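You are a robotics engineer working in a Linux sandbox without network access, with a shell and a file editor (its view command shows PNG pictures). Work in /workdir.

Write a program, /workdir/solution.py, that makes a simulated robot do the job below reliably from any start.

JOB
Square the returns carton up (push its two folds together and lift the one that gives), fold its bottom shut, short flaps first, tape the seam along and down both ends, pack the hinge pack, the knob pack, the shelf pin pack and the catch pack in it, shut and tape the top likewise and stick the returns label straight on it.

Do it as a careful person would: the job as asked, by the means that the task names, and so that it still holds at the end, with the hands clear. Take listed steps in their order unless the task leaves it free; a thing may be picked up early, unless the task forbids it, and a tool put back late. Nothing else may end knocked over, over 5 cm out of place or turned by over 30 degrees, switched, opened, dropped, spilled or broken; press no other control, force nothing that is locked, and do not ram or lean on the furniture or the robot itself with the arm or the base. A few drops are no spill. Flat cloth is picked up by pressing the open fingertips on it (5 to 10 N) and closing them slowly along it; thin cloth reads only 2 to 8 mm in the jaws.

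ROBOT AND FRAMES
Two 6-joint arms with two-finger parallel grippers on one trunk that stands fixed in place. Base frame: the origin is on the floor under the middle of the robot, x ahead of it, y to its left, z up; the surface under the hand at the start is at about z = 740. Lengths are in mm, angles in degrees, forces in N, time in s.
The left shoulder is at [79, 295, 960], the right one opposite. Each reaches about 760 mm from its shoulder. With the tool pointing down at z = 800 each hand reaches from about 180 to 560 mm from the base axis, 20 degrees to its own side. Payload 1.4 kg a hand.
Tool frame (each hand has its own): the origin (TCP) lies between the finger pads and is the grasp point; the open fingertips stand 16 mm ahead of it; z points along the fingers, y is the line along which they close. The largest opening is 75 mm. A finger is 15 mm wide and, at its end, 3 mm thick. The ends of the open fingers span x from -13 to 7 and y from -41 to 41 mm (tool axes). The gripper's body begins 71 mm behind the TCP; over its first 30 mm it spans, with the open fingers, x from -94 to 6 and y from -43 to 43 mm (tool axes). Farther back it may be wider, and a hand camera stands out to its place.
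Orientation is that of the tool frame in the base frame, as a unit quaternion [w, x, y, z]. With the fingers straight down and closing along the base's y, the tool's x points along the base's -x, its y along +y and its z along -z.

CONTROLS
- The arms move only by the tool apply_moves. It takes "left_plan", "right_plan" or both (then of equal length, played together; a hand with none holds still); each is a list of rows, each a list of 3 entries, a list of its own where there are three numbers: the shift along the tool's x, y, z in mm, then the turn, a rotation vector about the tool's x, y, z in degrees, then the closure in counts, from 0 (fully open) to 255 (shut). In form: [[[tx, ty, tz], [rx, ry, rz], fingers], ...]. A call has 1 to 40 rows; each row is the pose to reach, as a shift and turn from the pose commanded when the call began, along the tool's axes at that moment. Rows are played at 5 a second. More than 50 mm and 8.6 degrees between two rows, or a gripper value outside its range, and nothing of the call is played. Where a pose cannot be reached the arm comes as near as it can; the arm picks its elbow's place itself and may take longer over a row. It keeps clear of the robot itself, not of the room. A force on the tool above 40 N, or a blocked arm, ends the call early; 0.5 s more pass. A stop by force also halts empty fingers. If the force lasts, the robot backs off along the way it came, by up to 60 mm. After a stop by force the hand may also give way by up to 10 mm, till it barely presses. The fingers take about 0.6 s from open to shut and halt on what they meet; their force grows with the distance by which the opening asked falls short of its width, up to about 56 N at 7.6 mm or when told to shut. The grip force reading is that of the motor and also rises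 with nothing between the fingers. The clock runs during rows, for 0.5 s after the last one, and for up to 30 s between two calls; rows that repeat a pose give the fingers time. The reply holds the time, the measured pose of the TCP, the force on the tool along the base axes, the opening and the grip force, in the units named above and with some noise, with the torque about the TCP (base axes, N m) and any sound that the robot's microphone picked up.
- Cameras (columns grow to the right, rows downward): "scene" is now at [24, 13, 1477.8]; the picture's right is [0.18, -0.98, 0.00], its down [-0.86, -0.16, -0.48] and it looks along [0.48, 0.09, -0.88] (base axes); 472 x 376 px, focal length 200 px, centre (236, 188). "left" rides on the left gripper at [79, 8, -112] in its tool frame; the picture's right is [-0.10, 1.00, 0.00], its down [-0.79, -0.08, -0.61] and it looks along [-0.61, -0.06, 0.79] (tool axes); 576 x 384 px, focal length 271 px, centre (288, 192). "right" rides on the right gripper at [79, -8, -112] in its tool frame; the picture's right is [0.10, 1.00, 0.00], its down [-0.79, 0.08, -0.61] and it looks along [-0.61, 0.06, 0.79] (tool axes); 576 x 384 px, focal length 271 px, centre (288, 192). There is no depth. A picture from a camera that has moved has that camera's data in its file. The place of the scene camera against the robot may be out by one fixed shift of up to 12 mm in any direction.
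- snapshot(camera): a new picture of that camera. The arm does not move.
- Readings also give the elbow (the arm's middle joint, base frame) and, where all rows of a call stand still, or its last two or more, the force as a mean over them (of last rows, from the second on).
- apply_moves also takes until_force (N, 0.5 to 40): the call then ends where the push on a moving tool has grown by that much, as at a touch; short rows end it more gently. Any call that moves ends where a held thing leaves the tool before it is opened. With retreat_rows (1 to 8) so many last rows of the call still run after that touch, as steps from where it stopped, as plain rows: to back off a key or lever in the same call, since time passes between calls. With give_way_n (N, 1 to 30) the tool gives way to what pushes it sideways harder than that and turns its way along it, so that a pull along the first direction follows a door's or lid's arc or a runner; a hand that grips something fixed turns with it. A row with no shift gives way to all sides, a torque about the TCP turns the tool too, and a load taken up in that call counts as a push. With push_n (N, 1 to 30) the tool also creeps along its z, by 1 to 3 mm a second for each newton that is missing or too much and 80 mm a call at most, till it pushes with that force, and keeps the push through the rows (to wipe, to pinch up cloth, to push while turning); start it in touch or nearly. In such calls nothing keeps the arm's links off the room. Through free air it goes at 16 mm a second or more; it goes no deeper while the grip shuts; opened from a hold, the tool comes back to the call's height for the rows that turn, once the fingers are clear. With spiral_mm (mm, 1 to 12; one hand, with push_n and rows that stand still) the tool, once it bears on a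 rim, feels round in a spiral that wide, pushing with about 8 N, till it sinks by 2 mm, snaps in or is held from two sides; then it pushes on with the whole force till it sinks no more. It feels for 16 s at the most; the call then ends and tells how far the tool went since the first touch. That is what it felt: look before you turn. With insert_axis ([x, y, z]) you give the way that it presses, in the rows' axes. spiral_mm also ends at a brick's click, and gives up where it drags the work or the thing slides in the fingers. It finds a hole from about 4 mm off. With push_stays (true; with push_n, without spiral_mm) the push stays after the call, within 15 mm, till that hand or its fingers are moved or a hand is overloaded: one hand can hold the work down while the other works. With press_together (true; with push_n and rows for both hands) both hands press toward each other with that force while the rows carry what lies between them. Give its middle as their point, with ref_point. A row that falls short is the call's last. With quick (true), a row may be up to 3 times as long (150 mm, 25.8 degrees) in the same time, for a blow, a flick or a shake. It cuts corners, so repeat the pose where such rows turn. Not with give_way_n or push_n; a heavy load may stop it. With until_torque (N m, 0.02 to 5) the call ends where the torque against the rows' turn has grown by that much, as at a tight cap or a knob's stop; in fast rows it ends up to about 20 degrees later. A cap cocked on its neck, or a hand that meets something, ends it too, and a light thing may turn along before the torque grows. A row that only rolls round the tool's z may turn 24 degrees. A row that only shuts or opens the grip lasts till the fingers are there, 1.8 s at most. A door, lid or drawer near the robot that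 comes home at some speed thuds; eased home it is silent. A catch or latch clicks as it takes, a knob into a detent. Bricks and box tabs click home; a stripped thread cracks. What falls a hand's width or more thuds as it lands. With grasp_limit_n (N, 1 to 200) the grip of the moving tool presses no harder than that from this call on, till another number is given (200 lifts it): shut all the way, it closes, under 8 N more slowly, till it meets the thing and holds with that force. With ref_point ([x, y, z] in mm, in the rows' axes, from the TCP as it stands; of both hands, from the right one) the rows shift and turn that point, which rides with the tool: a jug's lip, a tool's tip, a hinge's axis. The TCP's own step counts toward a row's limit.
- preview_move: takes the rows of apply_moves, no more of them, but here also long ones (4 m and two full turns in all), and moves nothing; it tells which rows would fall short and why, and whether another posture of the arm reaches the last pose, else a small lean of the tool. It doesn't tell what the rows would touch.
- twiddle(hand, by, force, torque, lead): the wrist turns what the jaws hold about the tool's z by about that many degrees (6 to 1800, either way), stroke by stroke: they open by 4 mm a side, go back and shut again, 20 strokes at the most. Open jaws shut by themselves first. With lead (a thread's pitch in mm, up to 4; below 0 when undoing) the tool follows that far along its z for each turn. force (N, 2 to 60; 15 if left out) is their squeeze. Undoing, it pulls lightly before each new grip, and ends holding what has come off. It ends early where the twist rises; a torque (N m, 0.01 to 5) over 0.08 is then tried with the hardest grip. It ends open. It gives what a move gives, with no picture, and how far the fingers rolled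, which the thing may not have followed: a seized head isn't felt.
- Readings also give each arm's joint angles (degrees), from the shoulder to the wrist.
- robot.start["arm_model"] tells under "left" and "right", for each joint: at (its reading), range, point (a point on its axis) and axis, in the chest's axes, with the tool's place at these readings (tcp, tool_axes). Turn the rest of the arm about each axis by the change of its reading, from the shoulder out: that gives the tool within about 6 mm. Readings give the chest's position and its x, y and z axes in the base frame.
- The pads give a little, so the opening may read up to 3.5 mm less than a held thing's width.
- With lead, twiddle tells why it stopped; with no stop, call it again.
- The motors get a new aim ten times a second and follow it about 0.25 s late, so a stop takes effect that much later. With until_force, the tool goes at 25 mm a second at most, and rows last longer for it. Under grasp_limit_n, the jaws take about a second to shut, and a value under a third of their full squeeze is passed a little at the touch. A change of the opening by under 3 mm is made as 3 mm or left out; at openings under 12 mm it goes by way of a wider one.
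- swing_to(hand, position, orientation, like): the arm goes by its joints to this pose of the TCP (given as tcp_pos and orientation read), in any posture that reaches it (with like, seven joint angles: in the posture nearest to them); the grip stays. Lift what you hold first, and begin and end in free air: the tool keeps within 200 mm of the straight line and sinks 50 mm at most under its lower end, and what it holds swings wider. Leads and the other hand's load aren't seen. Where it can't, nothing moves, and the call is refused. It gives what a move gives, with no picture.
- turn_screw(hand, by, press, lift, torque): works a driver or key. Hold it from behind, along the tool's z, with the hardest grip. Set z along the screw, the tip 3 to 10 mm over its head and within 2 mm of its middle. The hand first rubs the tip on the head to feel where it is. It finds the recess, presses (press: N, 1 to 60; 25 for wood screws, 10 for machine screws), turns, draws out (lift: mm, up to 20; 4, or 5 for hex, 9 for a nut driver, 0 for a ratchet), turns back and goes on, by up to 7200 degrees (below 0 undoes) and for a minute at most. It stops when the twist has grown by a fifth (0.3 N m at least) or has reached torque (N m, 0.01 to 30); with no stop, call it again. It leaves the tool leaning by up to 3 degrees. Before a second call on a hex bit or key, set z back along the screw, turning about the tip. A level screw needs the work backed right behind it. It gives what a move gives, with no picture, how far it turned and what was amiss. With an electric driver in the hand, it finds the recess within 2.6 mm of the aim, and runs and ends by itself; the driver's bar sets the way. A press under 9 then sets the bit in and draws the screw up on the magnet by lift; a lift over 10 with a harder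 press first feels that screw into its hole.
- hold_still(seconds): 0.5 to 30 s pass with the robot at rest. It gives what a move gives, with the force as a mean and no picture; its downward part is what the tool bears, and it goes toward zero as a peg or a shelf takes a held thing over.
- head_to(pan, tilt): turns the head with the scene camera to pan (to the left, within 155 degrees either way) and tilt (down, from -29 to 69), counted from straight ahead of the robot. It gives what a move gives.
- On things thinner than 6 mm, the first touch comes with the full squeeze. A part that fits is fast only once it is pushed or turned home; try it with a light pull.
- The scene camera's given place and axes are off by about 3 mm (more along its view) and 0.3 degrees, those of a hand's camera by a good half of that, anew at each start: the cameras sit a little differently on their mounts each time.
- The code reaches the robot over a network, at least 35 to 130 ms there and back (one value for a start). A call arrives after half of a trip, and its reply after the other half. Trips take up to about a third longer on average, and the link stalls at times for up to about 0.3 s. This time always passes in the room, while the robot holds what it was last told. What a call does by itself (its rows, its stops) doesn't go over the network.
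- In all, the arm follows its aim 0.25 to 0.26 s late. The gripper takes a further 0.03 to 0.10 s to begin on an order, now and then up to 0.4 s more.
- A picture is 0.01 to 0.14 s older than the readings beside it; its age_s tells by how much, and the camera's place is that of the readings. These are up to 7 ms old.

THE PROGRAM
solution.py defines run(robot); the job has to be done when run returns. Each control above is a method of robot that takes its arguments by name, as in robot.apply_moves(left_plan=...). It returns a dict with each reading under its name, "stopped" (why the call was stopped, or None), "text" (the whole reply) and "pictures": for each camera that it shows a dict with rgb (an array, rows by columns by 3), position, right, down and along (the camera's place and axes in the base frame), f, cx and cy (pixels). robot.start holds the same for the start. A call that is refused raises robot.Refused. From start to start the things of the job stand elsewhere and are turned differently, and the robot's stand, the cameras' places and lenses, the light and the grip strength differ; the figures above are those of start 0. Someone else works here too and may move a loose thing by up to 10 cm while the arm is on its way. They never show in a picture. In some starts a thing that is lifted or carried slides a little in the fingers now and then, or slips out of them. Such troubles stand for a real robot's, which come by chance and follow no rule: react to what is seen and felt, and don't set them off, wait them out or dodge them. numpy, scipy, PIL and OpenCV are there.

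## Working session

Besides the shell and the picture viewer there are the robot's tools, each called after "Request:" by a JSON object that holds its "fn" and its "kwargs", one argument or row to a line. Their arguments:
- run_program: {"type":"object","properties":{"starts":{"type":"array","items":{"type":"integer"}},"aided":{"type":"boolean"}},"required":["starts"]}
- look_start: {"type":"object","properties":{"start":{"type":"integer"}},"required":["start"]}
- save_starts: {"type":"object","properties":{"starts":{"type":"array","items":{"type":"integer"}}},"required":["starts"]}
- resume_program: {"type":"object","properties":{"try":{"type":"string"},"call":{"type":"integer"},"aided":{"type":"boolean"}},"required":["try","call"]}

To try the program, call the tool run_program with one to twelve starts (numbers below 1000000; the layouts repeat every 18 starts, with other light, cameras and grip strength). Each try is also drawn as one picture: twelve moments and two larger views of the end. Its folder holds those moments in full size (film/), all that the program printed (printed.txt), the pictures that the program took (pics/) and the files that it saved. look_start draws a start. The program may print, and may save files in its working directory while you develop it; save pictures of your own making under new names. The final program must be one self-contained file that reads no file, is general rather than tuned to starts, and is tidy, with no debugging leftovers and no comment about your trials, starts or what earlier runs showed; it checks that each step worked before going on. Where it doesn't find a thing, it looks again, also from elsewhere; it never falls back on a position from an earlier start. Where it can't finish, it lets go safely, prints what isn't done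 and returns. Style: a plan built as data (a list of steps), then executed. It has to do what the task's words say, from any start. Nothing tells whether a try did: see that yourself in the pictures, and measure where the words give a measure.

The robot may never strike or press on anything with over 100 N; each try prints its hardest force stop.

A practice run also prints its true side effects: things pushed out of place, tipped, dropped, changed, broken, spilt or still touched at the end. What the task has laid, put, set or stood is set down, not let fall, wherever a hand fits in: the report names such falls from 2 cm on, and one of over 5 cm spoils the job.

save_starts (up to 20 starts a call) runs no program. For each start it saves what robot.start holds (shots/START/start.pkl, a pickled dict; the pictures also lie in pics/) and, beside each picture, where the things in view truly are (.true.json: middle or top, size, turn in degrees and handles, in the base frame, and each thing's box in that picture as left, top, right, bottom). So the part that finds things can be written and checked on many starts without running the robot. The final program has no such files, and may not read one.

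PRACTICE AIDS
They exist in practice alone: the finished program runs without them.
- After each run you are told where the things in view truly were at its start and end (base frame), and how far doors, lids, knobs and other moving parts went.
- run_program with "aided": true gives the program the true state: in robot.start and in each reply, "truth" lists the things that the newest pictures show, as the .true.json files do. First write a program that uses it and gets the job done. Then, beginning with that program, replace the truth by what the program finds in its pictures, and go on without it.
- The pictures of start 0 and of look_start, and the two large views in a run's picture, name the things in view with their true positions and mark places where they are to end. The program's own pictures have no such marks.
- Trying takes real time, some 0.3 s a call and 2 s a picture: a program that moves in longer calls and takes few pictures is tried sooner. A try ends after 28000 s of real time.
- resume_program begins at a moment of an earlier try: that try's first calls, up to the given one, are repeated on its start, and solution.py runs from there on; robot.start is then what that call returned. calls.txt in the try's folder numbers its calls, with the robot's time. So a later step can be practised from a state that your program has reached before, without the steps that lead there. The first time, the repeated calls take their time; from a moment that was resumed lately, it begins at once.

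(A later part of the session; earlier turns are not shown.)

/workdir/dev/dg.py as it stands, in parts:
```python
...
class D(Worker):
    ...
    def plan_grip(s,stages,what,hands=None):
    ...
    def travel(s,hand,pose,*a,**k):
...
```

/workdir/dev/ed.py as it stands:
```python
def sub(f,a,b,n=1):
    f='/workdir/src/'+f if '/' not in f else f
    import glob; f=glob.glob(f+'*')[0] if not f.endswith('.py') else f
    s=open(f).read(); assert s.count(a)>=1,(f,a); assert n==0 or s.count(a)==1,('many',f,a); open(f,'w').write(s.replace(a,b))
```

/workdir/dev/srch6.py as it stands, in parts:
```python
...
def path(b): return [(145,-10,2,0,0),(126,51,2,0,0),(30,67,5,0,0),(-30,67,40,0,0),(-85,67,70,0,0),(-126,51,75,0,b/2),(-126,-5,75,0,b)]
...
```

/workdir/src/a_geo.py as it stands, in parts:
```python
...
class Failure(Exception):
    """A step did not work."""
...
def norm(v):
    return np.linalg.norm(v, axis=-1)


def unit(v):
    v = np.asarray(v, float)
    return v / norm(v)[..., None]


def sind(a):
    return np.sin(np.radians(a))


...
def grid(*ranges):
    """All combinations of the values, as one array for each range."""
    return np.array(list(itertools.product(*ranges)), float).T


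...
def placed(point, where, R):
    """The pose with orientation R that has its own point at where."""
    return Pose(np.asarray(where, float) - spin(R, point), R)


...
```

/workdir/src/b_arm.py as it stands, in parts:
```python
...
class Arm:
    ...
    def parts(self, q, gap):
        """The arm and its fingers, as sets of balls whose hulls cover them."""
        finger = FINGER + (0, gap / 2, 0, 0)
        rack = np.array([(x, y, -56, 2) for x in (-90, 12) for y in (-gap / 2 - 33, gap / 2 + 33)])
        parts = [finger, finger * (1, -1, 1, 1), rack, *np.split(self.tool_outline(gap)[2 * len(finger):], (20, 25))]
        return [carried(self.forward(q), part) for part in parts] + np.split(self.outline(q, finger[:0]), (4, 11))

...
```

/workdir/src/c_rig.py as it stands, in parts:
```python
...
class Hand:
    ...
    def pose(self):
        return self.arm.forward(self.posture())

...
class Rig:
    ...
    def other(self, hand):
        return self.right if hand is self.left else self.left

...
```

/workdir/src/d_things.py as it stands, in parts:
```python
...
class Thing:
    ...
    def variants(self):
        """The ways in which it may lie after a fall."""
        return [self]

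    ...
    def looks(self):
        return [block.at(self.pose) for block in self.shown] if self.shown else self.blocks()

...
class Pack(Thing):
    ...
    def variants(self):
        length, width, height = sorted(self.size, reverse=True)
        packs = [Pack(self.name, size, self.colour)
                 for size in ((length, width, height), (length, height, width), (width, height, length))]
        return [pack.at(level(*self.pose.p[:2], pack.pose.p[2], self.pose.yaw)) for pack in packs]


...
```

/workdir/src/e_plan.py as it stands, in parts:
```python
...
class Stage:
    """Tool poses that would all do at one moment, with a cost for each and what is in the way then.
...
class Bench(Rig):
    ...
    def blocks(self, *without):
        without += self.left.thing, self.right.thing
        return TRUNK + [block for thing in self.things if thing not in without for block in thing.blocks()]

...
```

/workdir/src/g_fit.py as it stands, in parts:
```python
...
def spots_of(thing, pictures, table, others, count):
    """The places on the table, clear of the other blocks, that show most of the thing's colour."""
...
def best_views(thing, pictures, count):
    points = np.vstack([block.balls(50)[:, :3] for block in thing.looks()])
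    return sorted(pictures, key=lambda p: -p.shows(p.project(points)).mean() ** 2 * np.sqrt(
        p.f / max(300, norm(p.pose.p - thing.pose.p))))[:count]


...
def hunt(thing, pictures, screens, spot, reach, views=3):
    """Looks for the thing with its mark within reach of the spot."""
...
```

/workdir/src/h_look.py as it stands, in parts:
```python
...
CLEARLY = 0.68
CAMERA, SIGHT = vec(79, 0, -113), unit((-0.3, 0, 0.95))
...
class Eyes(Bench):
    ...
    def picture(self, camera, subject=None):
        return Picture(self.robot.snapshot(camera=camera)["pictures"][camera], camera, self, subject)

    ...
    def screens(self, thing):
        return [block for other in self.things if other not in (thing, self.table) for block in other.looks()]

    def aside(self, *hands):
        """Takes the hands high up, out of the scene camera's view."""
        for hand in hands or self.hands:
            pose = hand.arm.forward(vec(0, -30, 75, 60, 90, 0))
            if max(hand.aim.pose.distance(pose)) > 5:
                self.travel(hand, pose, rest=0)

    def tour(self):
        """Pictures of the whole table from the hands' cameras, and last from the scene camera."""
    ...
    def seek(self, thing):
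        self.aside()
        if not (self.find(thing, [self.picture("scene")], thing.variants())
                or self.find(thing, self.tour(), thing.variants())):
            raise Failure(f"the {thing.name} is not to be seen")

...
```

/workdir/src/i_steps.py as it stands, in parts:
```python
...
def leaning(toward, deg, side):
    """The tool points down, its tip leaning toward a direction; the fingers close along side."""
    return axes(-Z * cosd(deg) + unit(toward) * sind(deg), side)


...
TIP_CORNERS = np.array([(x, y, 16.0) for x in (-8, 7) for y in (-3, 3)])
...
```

```bash
cd /workdir; sed -n 381,760p src/i_steps.py
```

```text
            frames.append(frame + Z * (TABLE + air - (frame @ corners)[:, 2].min()) * lifted)
        if max(self.crowding(carton.at(frame).balls(), carton) for frame in frames[2:]) >= 1e3:
            raise Failure("there is no room to turn the carton over")
        scenes = [self.blocks(carton) + carton.at(frame).blocks() for frame in frames]

        def stages(sign, R, cost, gap, rigid):
            for k, (frame, blocks) in enumerate(zip(frames, scenes)):
                out, turned = sign * frame.R[:, 0], (frame.R if rigid else rot(Z, frame.yaw)) @ R
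                yield Stage(touching(frame @ (axis + X * sign * 114), out, turned), cost, blocks, gap,
                            shifts=[out * 25] * (k in (0, len(frames) - 1)))

        lean = np.arange(-45, 46, 5)
        drives = [list(stages(-1, rot(X, roll) @ axes(X, Y) @ rot(Y, lean), lean ** 2 / 100, gap, True))
                  for roll in range(0, 360, 15)]
        drive = self.plan(left, min(drives, key=lambda option: choose(left, option)[1]), "turn the carton over")
        R = rot(Z, -start.yaw) @ ATTITUDES
        R = R[slant(R, X) < 55]
        pivot = self.plan(right, list(stages(1, R, slant(R, X) ** 2 / 100, 0, False)), "turn the carton over", smooth=6)
        return {hand: [Way(pose, gap, -sign * squeeze * frame.R[:, 0], TIP) for pose, frame in zip(poses, frames)]
                for hand, poses, gap, sign in ((left, drive, gap, -1), (right, pivot, 0, 1))}

    def turn(self, goal, air=24):
        carton, paths = self.carton, self.plan_turn(goal, air)

        def loose(index, *offs):
            return {hand: [Way(path[index].pose - unit(path[index].push) * off, at=TIP) for off in offs]
                    for hand, path in paths.items()}

        for hand, ways in loose(0, 25).items():
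            self.travel(hand, ways[0].pose, paths[hand][0].gap, rest=1)
        change, = self.confirm(carton, Pose())
        paths = {hand: [way.within(change) for way in path] for hand, path in paths.items()}
        carton.guesses = [carton.at(carton.pose), carton.at(goal)]
        self.move(loose(0, 10), rest=2)
        self.move({hand: loose(0, 0)[hand] + path[:1] for hand, path in paths.items()}, step=6, rest=2)
        self.watch("squeezed")
        for k in range(1, 7):
            self.move({hand: path[k:k + 1] for hand, path in paths.items()}, step=10, turn=5, rest=1)
            self.watch(f"turn{k}")
        self.move(loose(-1, 0, 25), step=8, rest=1)
        carton.pose = change @ goal
        self.look(carton)
        if carton.pose.distance(goal)[1] > 45:
            raise Failure("the carton has not turned")

    def turn_over(self):
        """Sets the carton on its taped bottom, in two quarter turns."""
        carton = self.carton
        if carton.pose.R[2, 2] > 0.5:
            self.turn(level(420, -180, TABLE + 84, -86) @ Pose(R=rot(X, -90)))
        if carton.pose.R[2, 2] > -0.5:
            self.turn(level(385, -230, TABLE + 55, -88) @ Pose(R=rot(X, -180)))
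        carton.flip()

    def shift(self, height):
        """Both hands pinch a short flap and move the open carton to where it can be shut."""
        carton, goal = self.carton, self.work_place(height)
        if max(carton.pose.distance(goal)) < 6 or carton.folded(Carton.SHORT) > 15:
            return
        frames = [carton.pose, carton.pose + Z * 14, carton.pose.toward(goal, 0.5) + Z * 14, goal + Z * 14, goal]
        bend, slew, face = grid((0, -12, -24), range(-80, 81, 10), (1, -1))
        grips = placed(TIP, (Carton.FLAP - 26) * X, rot(Z, slew) @ axes(-X, face[:, None] * Z))
        paths = {}
        for hand in self.hands:
            key = 1, Carton.SHORT, hand.arm.side
            stages = [Stage(twin.flap(*key, bend) @ grips, bend ** 2 / 200 + slew ** 2 / 2000,
                            self.blocks(carton) + twin.blocks(key), 40 * loose, shifts=[Z * 45] * loose)
                      for twin, loose in zip(map(carton.at, frames), (1, 0, 0, 0, 1))]
            paths[hand] = self.plan_grip(stages, "move the carton", [hand])[1]
        self.both_to({hand: path[0] + Z * 45 for hand, path in paths.items()}, 50)
        for path, pose in zip(paths.values(), self.confirm(carton, *[path[0] for path in paths.values()])):
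            path[0] = pose
        self.move({hand: path[:1] for hand, path in paths.items()}, step=10, rest=2)
        self.move({hand: [Way(gap=0)] for hand in paths}, rest=4)
        self.watch("pinched")
        self.move({hand: [Way(pose, push=4 * Z) for pose in path[1:4]] for hand, path in paths.items()}, step=8, rest=2)
        self.watch("lifted")
        self.move({hand: path[4:] for hand, path in paths.items()}, step=5, rest=2)
        self.move({hand: [Way(gap=30)] for hand in paths}, rest=3)
        self.move({hand: [path[4] + Z * 45] for hand, path in paths.items()}, step=12, rest=1)
        carton.pose = goal
        self.look(carton)
        if max(carton.pose.distance(goal)) > 20:
            raise Failure("the carton has not come along")

    # ------------------------------------------------------------ packing

    def pack_grips(self, pack, pose):
        """The right hand's two poses on a pack that lies so, which suit its place in the carton."""
        length, _, height = pack.size
        end, lean = SLOTS[pack.name][2:4]
        return pose @ Pose(R=rot(Z, (0, 180))) @ Pose((end * (length / 2 - 14), 0, height / 2 - 3),
                                                      rot(Z, 180) @ DOWN @ rot(Y, lean))

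    def takes(self, pack, places):
        """The cost for the right hand of taking the pack from each of the places, in each of its two grips."""
        grips = self.pack_grips(pack, places[:, None])
        stage = grasp(Pose(grips.p.reshape(-1, 3), grips[:].R.reshape(-1, 3, 3)), 0, self.blocks(pack), pack)
        return stage.poses, rate(self.right, [stage])

    def carry(self, pack, places, cost):
        """Sets the pack down at the best of the places."""
        cost = cost + self.crowding(carried(places, pack.at(Pose()).balls() + (0, 0, 0, 22)), pack) + self.overhang(places.p - 30 * X)
        index, turn, end, along, lean = grid(np.argsort(cost)[:40], (0, 180), (0, 180), (-12, 0, 12), range(-30, 46, 15))
        index = index.astype(int)
        grips = Pose(along[:, None] * X + Z * (pack.size[2] / 2 - 3), rot(Z, end) @ DOWN @ rot(Y, -lean))
        places = places[index] @ Pose(R=rot(Z, turn))
        stages = [grasp(pack.pose @ grips, cost[index] + lean ** 2 / 400 + along ** 2 / 100, self.blocks(pack), pack),
                  grasp(places @ grips, 0, self.blocks(pack), pack)]
        hand, (start, end) = self.plan_grip(stages, f"move the {pack.name}")
        place = end @ start.inv() @ pack.pose
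        self.aside(self.other(hand))
        self.pick(hand, pack, start)
        self.put(hand, place)
        self.look(pack)

    def bring(self, pack):
        """Has the pack set down where the right hand can take it."""
        x, y, yaw = grid(range(300, 461, 20), range(-80, 81, 20), range(-90, 90, 15))
        places = level(x, y, pack.pose.p[2], yaw)
        self.carry(pack, places, 4 * self.takes(pack, places)[1].reshape(-1, 2).min(axis=1) + (x - 380) ** 2 / 3000)

    def stow(self, name):
        hand, pack, carton = self.right, self.packs[name], self.carton
        if self.takes(pack, pack.pose[None])[1].min() > 25:
            self.bring(pack)
        self.aside(self.left)
        poses, cost = self.takes(pack, pack.pose[None])
        if max(self.pick(hand, pack, poses[cost.argmin()])) > 10:
            raise Failure(f"the {name} has slipped")
        upright = Pose((-8, 0, 175), rot(Z, 180) @ DOWN @ rot(Y, 8))
        self.travel(hand, carton.pose @ upright)
        self.check_grip(hand)
        self.confirm(carton)
        x, y, _, _, tilt = SLOTS[name]
        _, width, height = pack.size
        low = height / 2 * cosd(tilt) + width / 2 * abs(sind(tilt))
        end = self.pack_grips(pack, Pose((x, y, low - 47), rot(X, tilt)))[0]
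        slope = Z - Y * 0.7 * sind(tilt)
        path = [upright, upright.toward(end + slope * 100, 0.55), end + slope * 60, end + Z * 20, end]
        self.release(hand, [carton.pose @ pose for pose in path])
        pack.pose = carton.pose @ Pose((x, y + 0.25 * tilt, height / 2 - 47))
        self.glance(pack)
        self.things.remove(pack)

    # ------------------------------------------------------------ folding flaps

    def flap_path(self, hand, kind, side, angles, back, contact, beside=None):
        """Waypoints for the shut fingers as they fold a flap of the upper end through the angles."""
        carton, stages, forces = self.carton, [], []
        beyond = Block(carton.pose @ Pose((-hand.arm.side * (205, 250)[kind], 0, 300)), (400, 900, 400))
        for k, angle in enumerate(angles):
            twin = carton.at(carton.pose)
            twin.fold(kind, max(angle, carton.angles[1, kind, side]))
            poses, cost, force = contact(twin.flap(1, kind, side, angle), angle)
            others = beside and self.other(hand).outline(beside[k].pose, 0)
            stages.append(Stage(poses, cost, self.blocks(carton) + twin.blocks() + [beyond] * (not beside), 0, others,
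                                shifts=[Z * 35] * (angle == back)))
            forces.append(force * (k > 1))
        return [Way(pose, 0, force, TIP) for pose, force in zip(self.plan(hand, stages, "fold the flaps"), forces)]

    def stroke(self, kind, angles, back, contact, rest, least):
        """Both hands push a pair of flaps through the angles, come back to one of them, and lift off."""
        if self.carton.folded(kind) >= least:
            return
        side = (-1, 1)[kind]
        first = self.flap_path(self.left, kind, side, angles, back, contact)
        paths = {self.left: first, self.right: self.flap_path(self.right, kind, -side, angles, back, contact, first)}
        self.both_to({hand: path[0].pose for hand, path in paths.items()})
        change, = self.confirm(self.carton, Pose())
        paths = {hand: [way.within(change) for way in path] for hand, path in paths.items()}
        for k in range(1, len(angles)):
            self.move({hand: path[k:k + 1] for hand, path in paths.items()}, step=10, rest=1)
            self.watch(angles[k])
        k = angles.index(back)
        self.move({hand: [Way(way.pose, at=TIP) for way in path[:k - 1:-1]] + [path[k].pose + Z * 35]
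                   for hand, path in paths.items()}, step=10, rest=1)
        self.carton.fold(kind, rest)
        self.look_at_flaps()
        if self.carton.folded(kind) < least:
            raise Failure("a flap has not stayed folded")

    def tip_short(self):
        self.stroke(Carton.SHORT, (-20, 0, 22, 44, 66), 22, wedge, 30, 16)

    def fold_short(self, over):
        self.stroke(Carton.SHORT, (12, 33, 55, 80, 100, 118, over), 80, press, rest_angle(over), 60)

    def straddle(self, hand, kind, spots, twin, others=None):
        """The pose in which the open fingertips hold a pair of flaps down, best at the first of the spots."""
        carton = self.carton
        index, lean, slew, flip = grid(range(len(spots)), range(-70, 71, 5), (-10, -5, 0, 5, 10), (1, -1))
        R = rot(Z, slew + 90 * kind - 90) @ rot(Y, lean) @ axes(-Z, flip[:, None] * Y)
        top = np.column_stack([np.array(spots)[index.astype(int)], np.full(len(index), (51, 55)[kind])])
        poses = carton.pose @ touching(top, Z, R)
        blocks = self.blocks(carton) + twin.blocks(*[(1, k, side) for k in {0, kind} for side in (1, -1)])
        stage = Stage(poses, index + slew ** 2 / 20 + lean ** 2 / 400, blocks, 75, others, shifts=[Z * (45, 70)[kind]])
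        return self.plan(hand, [stage], "hold the flaps down")[0]

    def plan_swing(self, side, angles, hands=None, others=None):
        """A hand and its poses that pinch a long flap and turn it through the angles and back to its rest."""
        carton, key = self.carton, (1, Carton.LONG, side)
        out, along, slew, face = grid((48, 58), (-84, -60, -30, 0, 30, 60, 84), range(-110, 111, 10), (1, -1))
        grips = placed(TIP, out[:, None] * X + along[:, None] * Y, rot(Z, slew) @ axes(-X, face[:, None] * Z))
        blocks = self.blocks(carton) + carton.blocks(key)
        stages = []
        for k, angle in enumerate([*angles, rest_angle(angles[-1])]):
            poses, loose = carton.flap(*key, angle) @ grips, k in (0, len(angles))
            open_end = np.minimum((Carton.FLAP - out) / np.maximum(cosd(slew), 0.01),
                                  (108 - along * np.sign(slew)) / np.maximum(np.abs(sind(slew)), 0.01))
            stages.append(Stage(poses, (open_end - 24) ** 2 / 200, blocks, (4, 36)[loose], others if k < 3 else None,
                                shifts=[-50 * poses.R[..., 2]] * loose))
        return self.plan_grip(stages, "fold a long flap", hands)

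    def fold_long(self, side):
        """Pinches a long flap and folds it in. For the first, the other hand holds the short flaps down."""
        carton, holder, key = self.carton, self.right, (1, Carton.LONG, side)
        angles = (carton.angles[key], 22, 45, 60, 74)
        if angles[0] >= 20:
            return
        if side == 1:
            twin = carton.at(carton.pose)
            twin.angles[key] = 45
            hold = self.straddle(holder, Carton.SHORT, [(0, y) for y in (-10, 0, -20, 10, -30, 20)], twin)
            hand, poses = self.plan_swing(side, angles, [self.left], holder.outline(hold, 75))
            self.aside(hand)
            self.travel(holder, hold + Z * 45, 75)
            hold, *poses = self.confirm(carton, hold, *poses)
            self.go(holder, hold - Z * 10, step=10, rest=2)
            self.watch("held")
        else:
            hand, poses = self.plan_swing(side, angles)
            self.aside(self.other(hand))
        self.travel(hand, poses[0] @ Pose(-50 * Z), 40)
        if side != 1:
            poses = self.confirm(carton, *poses)
        self.go(hand, poses[0], step=12, rest=2)
        self.go(hand, Way(gap=0), rest=4)
        self.watch("pinched")
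        self.go(hand, *poses[1:3], step=8, turn=5, rest=2)
        self.watch(45)
        if side == 1:
            self.go(holder, hold + Z * 35, step=15)
            self.aside(holder)
        self.go(hand, *poses[3:5], step=8, turn=5, rest=2)
        self.watch(74)
        self.go(hand, poses[3], poses[5], step=10, rest=1)
        self.go(hand, Way(gap=36), rest=3)
        self.go(hand, poses[5] @ Pose(-50 * Z), step=15, rest=1)
        carton.angles[key] = rest_angle(angles[-1])
        carton.fold(Carton.SHORT, 85)
        self.look_at_flaps()
        if carton.angles[key] < 20:
            raise Failure("a long flap has not stayed folded")

    def crease_long(self):
        self.stroke(Carton.LONG, (8, 32, 52, 72, 91), 52, press, 47, 40)

    # ------------------------------------------------------------ taping

    def gun_at(self, *station):
        return self.carton.pose @ at_roller(*station[:3]) @ self.right.grip

    def roll(self, *stations, **options):
        """Runs the roller through stations (s, z, tilt, push along the seam, push up)."""
        at = self.right.grip.inv() @ Gun.ROLLER
        ways = [Way(self.gun_at(s, z, tilt), 0, self.carton.pose.R @ vec(along, 0, up), at)
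                for s, z, tilt, along, up in stations]
        self.go(self.right, *ways, **{"step": 9, "turn": 4, "rest": 1, **options})

    def swept(self, *stations):
        return np.vstack([self.right.outline(self.gun_at(*station)) for station in stations])

    def pin(self, hand, spots, others):
        """The pose in which the shut fingers bear down on one of the spots on the shut carton."""
        R = ATTITUDES[slant(ATTITUDES, Z) < 52]
        index, spot = grid(range(len(R)), range(len(spots))).astype(int)
        top = np.column_stack([spots, np.full(len(spots), 55)])
        stage = Stage(self.carton.pose @ touching(top[spot], Z, R[index]), slant(R[index], Z) ** 2 / 600,
                      self.blocks(), 0, others, shifts=[Z * 25])
        return self.plan(hand, [stage], "hold the carton", keep=600)[0]

    def tape(self):
        left, right, carton, gun = self.left, self.right, self.carton, self.gun
        self.aside(left)
        if max(self.pick(right, gun, gun.pose @ WORK_GRIP)) > 8:
            raise Failure("the tape gun has slipped")
        twin = carton.at(carton.pose)
        twin.fold(Carton.LONG, 90)
        hold = self.straddle(left, Carton.LONG, [(x, 0) for x in (-70, -60, -80, -50)], twin, self.swept((30, 67, 3)))
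        self.travel(left, hold + Z * 70, 75)
        hold, = self.confirm(carton, hold)
        self.go(left, hold + Z * 40, Way(hold + Z * 15, push=-8 * Z, at=TIP), Way(hold, push=-18 * Z, at=TIP),
                step=8, rest=2)
        carton.fold(Carton.LONG, 90)
        self.travel(right, self.gun_at(165, -14, 3))
        self.glance(carton)
        self.check_grip(right)
        self.roll((140, -14, 3, 0, 0), (126, -14, 3, -7, 0), rest=2)
        self.roll((126, 50, 3, -7, 0), (122, 65, 3, -6, 0), (110, 66, 3, -2, -1), (98, 66, 3, 0, -8), (40, 66, 3, 0, -9))
        self.watch("top")
        self.go(left, Way(hold), hold + Z * 50, step=12)
        self.aside(left)
        self.roll((-10, 64, 30, 0, -9), (-50, 63, 60, 0, -8), (-80, 63, 84, 0, -8))
        self.watch("tilted")
        last = [(-106, 63, 85, 1, -8), (-121, 60, 85, 4, -4), (-126, 46, 85, 7, -1), (-126, -20, 85, 7, 0)]
        pin = self.pin(left, grid((-60, -30, 0, 30), (-60, -30)).T, self.swept((-80, 67, 84), *last))
        self.travel(left, pin + Z * 25, 0)
        self.go(left, pin, Way(pin, push=-16 * Z, at=TIP), step=8, rest=1)
        self.watch("pinned")
        self.roll(*last, rest=2)
        self.watch("down")
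        self.roll((-130, -14, 85, 0, 0))
        self.go(left, Way(pin), pin + Z * 25, step=12)
        self.aside(left)
        self.roll((-140, -14, 55, 0, 0), (-175, 10, 40, 0, 0), (-175, 100, 30, 0, 0), step=15, turn=6)
        self.watch("cut")
        self.put(right, gun.rest)
        self.look(carton)

    # ------------------------------------------------------------ the label

    def label_holds(self, grip):
        """The left hand's poses as it lays the label on the near half of the top, far end first, and backs off."""
        place = self.carton.pose @ Pose((0, -41, 55), rot(Z, -90))
        stations = ((40, 25, 0, 30), (40, 25, 0, 0), (25, 27, 0, 0), (12, 30, 0, 0), (4, 30, 0, 0), (4, 30, 26, 4),
                    (4, 30, 60, 45))
        return [place @ Pose((0, 57 - 100 * cosd(chord) - back, 100 * sind(chord) + up), rot(X, -tilt)) @ grip
                for chord, tilt, back, up in stations]

    def take_label(self):
        hand, label = self.left, self.feeder.pose @ Feeder.LABEL.pose
        if hand.thing:
            return
        tilt, slew, face = grid((15, 20, 25, 30), range(-60, 61, 10), (1, -1))
        grips, back = placed(TIP, (0, 0, 0), rot(Z, slew) @ axes(Y, face[:, None] * Z)), -label.R[:, 1]
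        start = label @ Pose((0, -43, 0), rot(X, -tilt)) @ grips
        stages = [Stage(start, tilt / 10 + slew ** 2 / 200, self.blocks(self.feeder), 30, shifts=[back * 40, Z * 80])]
        stages += [Stage(poses, 0, self.blocks(self.carton)) for poses in self.label_holds(grips)]
        _, (start, laying, *_) = self.plan_grip(stages, "take the label", [hand])
        self.travel(hand, start + back * 40, 30)
        start, = self.confirm(self.feeder, start)
        self.go(hand, start, step=8, rest=2)
        self.go(hand, Way(gap=0), rest=4)
        self.go(hand, start + Z * 10 + back * 5, start + Z * 35 + back * 20, start + Z * 80 + back * 30, step=7, rest=1)
        hand.hold(Label("label", label), self.label_holds(Pose())[0].inv() @ laying)

    def stick_label(self):
        left, right, carton = self.left, self.right, self.carton
        holds = self.label_holds(left.grip)
        self.travel(left, holds[0], without=[carton])
        holds = self.confirm(carton, *holds)
        self.go(left, *holds[1:5], step=5, rest=2)
        left.let_go()
        pin = self.pin(right, [(12, -41)], left.outline())
        self.travel(right, pin + Z * 25, 0)
        self.go(right, pin, Way(pin, push=-14 * Z, at=TIP), step=8, rest=1)
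        self.go(left, Way(gap=12), rest=3)
        self.go(left, holds[5], step=4, rest=2)
        self.go(left, holds[6], step=10)
        self.watch("freed")
        self.aside(left)
        self.go(right, Way(pin), pin + Z * 14, step=10)
        for along in (26, -12, -50):
            spot = pin + carton.pose.R[:, 0] * along
            self.go(right, spot + Z * 14, spot, Way(spot, push=-12 * Z, at=TIP), step=8, rest=2)
            self.go(right, Way(spot), spot + Z * 14, step=10)
        self.go(right, spot + Z * 40)

    def watch(self, tag):
        pass
```

```bash
cd /workdir; grep -n "attitudes\|ATTITUDES =\|def viewpoint" -A14 bak/src_1500/i_steps.py | head -70; cat dev/ed.py dev/rp.py; cat sm lg dr drall; cat dev/dry.py | head -80
```

```text
11:def attitudes():
12-    """Tool orientations all over the lower hemisphere and a little beyond."""
13-    ways = [(lean, swing, roll) for lean in range(0, 101, 10)
14-            for swing in np.linspace(0, 360, max(1, round(30 * sind(lean))), endpoint=False)
15-            for roll in range(0, 360, 15)]
16-    lean, swing, roll = np.array(ways).T
17-    return rot(Z, swing) @ rot(Y, -lean) @ rot(Z, roll - swing) @ DOWN
18-
19-
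20:ATTITUDES = attitudes()
21-RAMP, RAMP_POINT = unit((1, 0, 1)), vec(-31, 0, -6)
22-TIP_CORNERS = np.array([(x, y, 16.0) for x in (-8, 7) for y in (-3, 3)])
23-
24-
25-def touching(spot, normal, R):
26-    """Tool poses that put the shut fingertips on a spot of a face."""
27-    depth = -(((TIP_CORNERS - TIP) @ np.swapaxes(R, -1, -2)) @ normal).min(axis=-1)
28-    return placed(TIP, spot + depth[..., None] * normal, R)
29-
30-
31-def slant(R, normal):
32-    """The angle between the fingers and the way into a face."""
33-    return np.degrees(np.arccos(np.clip(-R[..., 2] @ normal, -1, 1)))
34-
--
706:    def viewpoint(self, hand, target, toward, distances=(220, 260, 300)):
707-        """A pose from which the hand's camera sees the target, looking about in the given direction."""
708-        ray = ATTITUDES @ SIGHT
709-        off = np.degrees(np.arccos(np.clip(ray @ unit(toward), -1, 1)))
710-        index, distance = grid(np.flatnonzero(off < 35), distances)
711-        index = index.astype(int)
712-        poses = placed(CAMERA, target - ray[index] * distance[:, None], ATTITUDES[index])
713-        stage = Stage(poses, off[index] ** 2 / 40 + (distance - distances[0]) / 20, self.blocks(), hand.aim.gap,
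714-                      self.other(hand).outline(), shifts=[-20 * ray[index]])
715-        return self.plan(hand, [stage], "look")[0]
716-
717-    def watch(self, tag):
718-        pass
def sub(f,a,b,n=1):
    f='/workdir/src/'+f if '/' not in f else f
    import glob; f=glob.glob(f+'*')[0] if not f.endswith('.py') else f
    s=open(f).read(); assert s.count(a)>=1,(f,a); assert n==0 or s.count(a)==1,('many',f,a); open(f,'w').write(s.replace(a,b))
# offline replay of a run's calls: serves its pictures and joint readings
import sys,os,json,tempfile; sys.path[:0]=['/workdir/dev','/workdir']
import dg; from dg import *
import j_run
dg.print=j_run.print=print=builtins.print
class End(BaseException): pass
class Replay:
    class Refused(Exception): pass
    def __init__(s,run,call=0):
        s.dir=glob.glob(f'/workdir/runs/{run}*')[0]; s.n=call; s.mem={}
        with open(s.dir+'/states.pk','rb') as f:
            while f.peek(1): k,v=pickle.load(f); s.mem[k]=v
        s.kinds={int(l.split()[0]):l.split()[3] for l in open(s.dir+'/calls.txt') if l[0].isdigit()}
        s.pics=sorted(p for p in glob.glob(s.dir+'/pics/*.png') if '/000_' not in p)
        s.start=pickle.load(open('/workdir/shots/%d/start.pkl'%(int(s.dir.split('start')[-1])%18),'rb')); s.r=dict(s.start,text='',stopped=None,truth=None); s.load()
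        s.start=dict(s.r)
    def load(s):
        ks=[k for k in s.mem if k<=s.n]
        if ks:
            for h in pickle.loads(zlib.decompress(s.mem[max(ks)]))[1]['hands']:
                s.r[h.name+'_joint angles']=list(np.insert(h.q,2,0)); s.r[h.name+'_finger_gap']=h.gap; s.r[h.name+'_contact_force']=h.force; s.r[h.name+'_finger_force']=h.squeeze
    def step(s,kind):
        s.n+=1
        if s.kinds.get(s.n)!=kind: print('replay ends at',s.n,s.kinds.get(s.n),kind); raise End
        s.load(); return dict(s.r)
    def apply_moves(s,**k): return s.step('apply_moves')
    def head_to(s,**k): return s.step('head_to')
    def hold_still(s,**k): return s.step('hold_still')
    def shot(s,n):
        k=sum(1 for c,v in s.kinds.items() if v=='snapshot' and c>n); p=s.pics[len(s.pics)-1-k]
        return p.split('_')[-1][:-4],dict(json.load(open(p[:-3]+'json')),rgb=cv2.imread(p)[:,:,::-1].copy())
    def snapshot(s,camera):
        r=s.step('snapshot'); c,shot=s.shot(s.n)
        if c!=camera: print('replay: other camera',s.n,c,camera); raise End
        return dict(r,pictures={c:shot})
def at(run,call):
    os.chdir(tempfile.mkdtemp()); g=D(Replay(run,call)); g.mem={}; g.cheat=False
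    if call: g.resume(run,call)
    return g
#!/usr/bin/env python3
# summary of the last n runs' logs: troubles and big errors only
import sys,glob,re
n=int(sys.argv[1]) if len(sys.argv)>1 else 1
for d in sorted(glob.glob('/workdir/runs/*'))[-n:]:
    print('##',d[14:]); last=''
    try: L=open(d+'/log.txt').read().split('\n')
    except Exception as e: print(e); continue
    for l in L:
        s=l.strip()
        if s.startswith('=='): last=s[3:].split(', clock')[0].replace(' at call','@'); continue
        if s.startswith(('STEP','##','[','plan','grip','gauge','!!','STOP')) or not s: continue
        if s.startswith('look'):
            m=re.search(r'ERR ([-\d ]+)\|([-\d ]+)',s); sh=float(s.split()[3]); mv=[float(x) for x in s.split('moved')[1].split()]
            e=max(abs(float(x)) for x in m.group(1).split()) if m else 0; a=abs(float(m.group(2).split()[2])) if m else 0
            if e<7 and a<5 and sh>.62 and mv[0]<20 and mv[1]<15: continue
        if s.startswith('slip'):
            if max(float(x) for x in s.split()[1:3])<8: continue
        if s.startswith(('TEXT','(between')) and not re.search('thud|crack|tear|snap|crush|left the',s): continue
        print(' ',('('+last+') ' if last else '')+s[:int(sys.argv[2]) if len(sys.argv)>2 else 150]); last=''
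#!/bin/bash
d=$(ls -d /workdir/runs/* | tail -${1:-1} | head -1); echo $d; cat $d/log.txt | cut -c1-${2:-190}
#!/usr/bin/env python3
# dry run of solution.py: perfect tracking; prints reach warnings
import os,sys,pickle,tempfile
os.environ['DRY']='1'; sys.path[:0]=['/workdir/dev','/workdir']
from dg import *
import lay
LEAF={6:(819,-231,-90),13:(757,-68,-89)}
class Dry:
    class Refused(Exception): pass
    def __init__(s,n=5):
        s.n=n; s.start=pickle.load(open(f'/workdir/shots/{n}/start.pkl','rb')); T={**lay.load(n),**pickle.load(open(f'/workdir/sv/{n}/truth.pk','rb'))}
        if 'carton leaflet' not in T: T['carton leaflet']=dict(name='carton leaflet',centre=(*LEAF[n][:2],873),yaw=LEAF[n][2])
        s.start['truth']=list(T.values()); s.r=dict(s.start); s.r['text']=''; s.r['stopped']=None; s.r['truth']=None; s.width={h:0 for h in HANDS}
        s.cmd={h:Arm(h).forward(np.delete(np.array(s.r[h+'_joint angles']),2)) for h in HANDS}
    def set(s,h): s.r[h.name+'_joint angles']=list(np.insert(h.q,2,0)); s.r[h.name+'_finger_gap']=h.gap; s.cmd[h.name]=h.sent
    def apply_moves(s,**kw):
        for h in HANDS:
            if h+'_plan' in kw:
                p,r,c=kw[h+'_plan'][-1]; s.cmd[h]=s.cmd[h]@Pose(p,from_rotvec(r)); n=len(kw[h+'_plan'])
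                s.r[h+'_joint angles']=list(np.insert(Arm(h).inverse(s.cmd[h])[0],2,0)); s.r[h+'_finger_gap']=max(s.width[h],round(75*(1-c/255),1))
        s.r['clock']+=n/5+.6
        return dict(s.r)
    def hold_still(s,**kw): return dict(s.r)
    head_to=snapshot=hold_still
if __name__=='__main__':
    import solution
    os.chdir(tempfile.mkdtemp())
    for n in sys.argv[1:] or [5]: print('#### layout',n); solution.run(Dry(int(n)))
#!/bin/bash
export OMP_NUM_THREADS=1
L=(${@:-$(seq 0 17)}); h=$(( (${#L[@]}+1)/2 ))
python3 -u ./dr ${L[@]:0:$h} > /tmp/dA.txt 2>&1 & 
: > /tmp/dB.txt; [ ${#L[@]} -gt 1 ] && python3 -u ./dr ${L[@]:$h} > /tmp/dB.txt 2>&1; wait
cat /tmp/dA.txt /tmp/dB.txt | sed -e 's/= survey //; s/= \(make_room\|square\|tip_short\|fold_short [0-9]*\|fold_long -*1\|crease_long\|stow [a-z ]*pack\|lay_over\|set_upright\) //g; s/ 769 / /; s/ 746 / /; s/ 874 / /; s/ 795 / /; s/= //g' | tr '\n' ' ' | sed 's/#### layout/\n/g; s/   */  /g' | cut -c1-${W:-420}
# dry robot: perfect tracking, for offline reach checks
import sys; sys.path.insert(0,'/workdir/dev')
from core import *
import pickle
class Dry:
    class Refused(Exception): pass
    def __init__(s,n=5,q=None):
        s.start=pickle.load(open(f'/workdir/shots/{n}/start.pkl','rb')); s.r=dict(s.start); s.r['text']=''; s.r['stopped']=None
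        s.cmd={h:Arm(h).forward(np.delete(np.array(s.r[h+'_joint angles']),2)) for h in HANDS}
    def apply_moves(s,**kw):
        for h in HANDS:
            if h+'_plan' in kw:
                p,r,c=kw[h+'_plan'][-1]; s.cmd[h]=s.cmd[h]@Pose(p,from_rotvec(r))
                s.r[h+'_joint angles']=list(np.insert(Arm(h).inverse(s.cmd[h])[0],2,0)); s.r[h+'_finger_gap']=round(75*(1-c/255),1)
        return dict(s.r)
    def hold_still(s,**kw): return dict(s.r)
    def snapshot(s,camera): return dict(s.r)
```

```bash
cd /workdir; cat > /tmp/p.py <<'EOF'
import sys; sys.path.insert(0,'/workdir/dev')
from ed import sub
sub('a_','import copy\n','import contextlib\nimport copy\n')
sub('e_','''FAR = 40.0

''','''FAR = 40.0


def attitudes():
    """Tool orientations all over the lower hemisphere and a little beyond."""
    ways = [(lean, swing, roll) for lean in range(0, 101, 10)
            for swing in np.linspace(0, 360, max(1, round(30 * sind(lean))), endpoint=False)
            for roll in range(0, 360, 15)]
    lean, swing, roll = np.array(ways).T
    return rot(Z, swing) @ rot(Y, -lean) @ rot(Z, roll - swing) @ DOWN


ATTITUDES = attitudes()

''')
sub('d_','shown, turn = [box((0, 0, -12), (700, 1300, 24))], 3','shown, turn, sure = [box((0, 0, -12), (700, 1300, 24))], 3, 0.5')
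sub('h_','''            if thing.colour:
                spots = spots_of(twin, pictures, self.table.looks()[0], others, 3)
                options.append(hunt(twin, pictures, others, spots, 20 + 0.6 * norm(twin.parts[0].half)))
            else:
                found, _ = hunt(twin, pictures[-1:], others, [(500, -180)], 300)
                options.append(fit(found, best_views(found, pictures, 6), others))
''','''            if not thing.colour:
                found, _ = hunt(twin, pictures[-1:], others, (500, -180), 300)
                options.append(fit(found, best_views(found, pictures, 6), others))
                continue
            for spot in self.spots(twin, pictures):
                options.append(hunt(twin, pictures, others, spot, 20 + 0.6 * norm(twin.parts[0].half)))
                if options[-1][1] > CLEARLY + 0.08:
                    break
''')
sub('h_','''    def find(self, thing, pictures, variants):''','''    def peek(self, target, toward=-Z, distances=(250, 300, 350), hands=None):
        """A picture of the target from a hand's camera that looks about in the given direction."""
        rays = ATTITUDES @ SIGHT
        off = np.degrees(np.arccos(np.clip(rays @ unit(toward), -1, 1)))
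        index, distance = grid(np.flatnonzero(off < 45), distances)
        index = index.astype(int)
        poses = placed(CAMERA, target - rays[index] * distance[:, None], ATTITUDES[index])
        stage = Stage(poses, off[index] ** 2 / 40 + (distance - distances[0]) / 20, self.blocks(), 75, leeway=-15)
        hand, (pose,) = self.plan_grip([stage], "look", hands)
        self.aside(self.other(hand))
        self.travel(hand, pose, None if hand.thing else 75)
        return self.picture(hand.name)

    def spots(self, thing, pictures):
        return spots_of(thing, pictures, self.table.looks()[0], self.screens(thing), 3)

    def find(self, thing, pictures, variants):''')
sub('h_','''            if not self.find(thing, pictures, [thing]):
                raise Failure(f"the {thing.name} is not to be seen")
            self.things.append(thing)
''','''            if not self.find(thing, pictures, [thing]):
                self.seek(thing, pictures)
            self.things.append(thing)
''')
sub('h_','screens, [twin.pose @ twin.mark], 125)','screens, twin.pose @ twin.mark, 125)')
sub('h_','''    def seek(self, thing):
        self.aside()
        if not (self.find(thing, [self.picture("scene")], thing.variants())
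                or self.find(thing, self.tour(), thing.variants())):
            raise Failure(f"the {thing.name} is not to be seen")
''','''    def seek(self, thing, pictures=()):
        """Looks for the thing with the hands out of the way, then closely at likely spots, and at last all over."""
        self.aside()
        pictures = [*pictures, self.picture("scene")]
        if self.find(thing, pictures, thing.variants()):
            return
        for spot in self.spots(thing, pictures) if thing.colour and self.leaflet in self.things else ():
            with contextlib.suppress(Failure):
                pictures.insert(0, self.peek(spot))
                if self.find(thing, pictures, thing.variants()):
                    return
        if not self.find(thing, self.tour(), thing.variants()):
            raise Failure(f"the {thing.name} is not to be seen")
''')
sub('i_','''def fold_stop(off, up=0, force=0):
    """The left fingers as a stop for the flat carton's fold that stays down, in the frame of the table under it."""
    back = vec(5, -3, 16)
    return Way(placed(back, (-190 - off, -27, 1 + up), rot(X, 27) @ leaning(X, 35, -X)), 0, X * force, back)
''','''HEEL = vec(7, 3, 16)


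def fold_stop(off, up=0, force=0):
    """The left fingers as a stop for the flat carton's fold that stays down, in the frame of the table under it."""
    return Way(placed(HEEL, (-195 - off, -27, up), rot(X, 27) @ leaning(X, 35, -X)), 0, X * force, HEEL * (1, -1, 1))
''')
EOF
python3 /tmp/p.py; python3 - <<'EOF'
import sys; sys.path.insert(0,'/workdir/src')
from i_steps import *
np.set_printoptions(precision=1,suppress=True)
w=fold_stop(0); print(w.pose@TIP_CORNERS)
back = vec(5, -3, 16); p=placed(back, (-190, -27, 1), rot(X, 27) @ leaning(X, 35, -X)); print(p@TIP_CORNERS, p@back, w.pose@back)
EOF
grep -n "STOP\|^\[" runs/092_start0*/log.txt | head; grep -n "STOP\|^\[" runs/092_start13*/log.txt | head -8
```

```text
[[-190.1  -15.2    9.9]
 [-195.   -13.6    6.8]
 [-190.1  -28.6    3.1]
 [-195.   -27.     0. ]]
[[-190.   -15.4    6.9]
 [-194.9  -13.9    3.8]
 [-190.   -28.8    0.1]
 [-194.9  -27.2   -3. ]] [-190.  -27.    1.] [-190.1  -26.8    4. ]
27:[120] l p=527 -54 997 e=-6 0 8|-1 4 1 F=0 -1 0 g=40/0 q=23 46 59 26 28 -22
28:    STOP 120 clock: 259.6
22:[93] l p=388 20 754 e=0 0 0|0 0 0 F=-1 6 9 g=0/42 q=32 38 124 -18 75 31
23:[93] r p=417 -404 756 e=0 0 0|0 0 0 F=-2 -1 3 g=10/0 q=-24 60 73 65 64 -33
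24:    STOP 93 stopped in row 12 (left hand): the force on the tool passed its limit at 44 N (the readings are from after the stop); the commanded pose is now the measured one
31:[108] l p=386 16 755 e=0 0 0|0 0 0 F=0 2 1 g=0/0 q=32 38 124 -18 74 32
32:[108] r p=417 -403 756 e=0 0 0|0 0 0 F=-3 2 2 g=8/0 q=-24 61 72 66 64 -33
33:    STOP 108 stopped in row 11 (left hand): the force on the tool passed its limit at 49 N (the readings are from after the stop); the commanded pose is now the measured one
40:[123] l p=384 22 754 e=0 0 0|0 0 0 F=-1 1 3 g=0/0 q=31 37 126 -19 74 31
41:[123] r p=417 -406 755 e=0 0 0|0 0 0 F=-3 3 1 g=8/0 q=-25 61 72 66 63 -33
```

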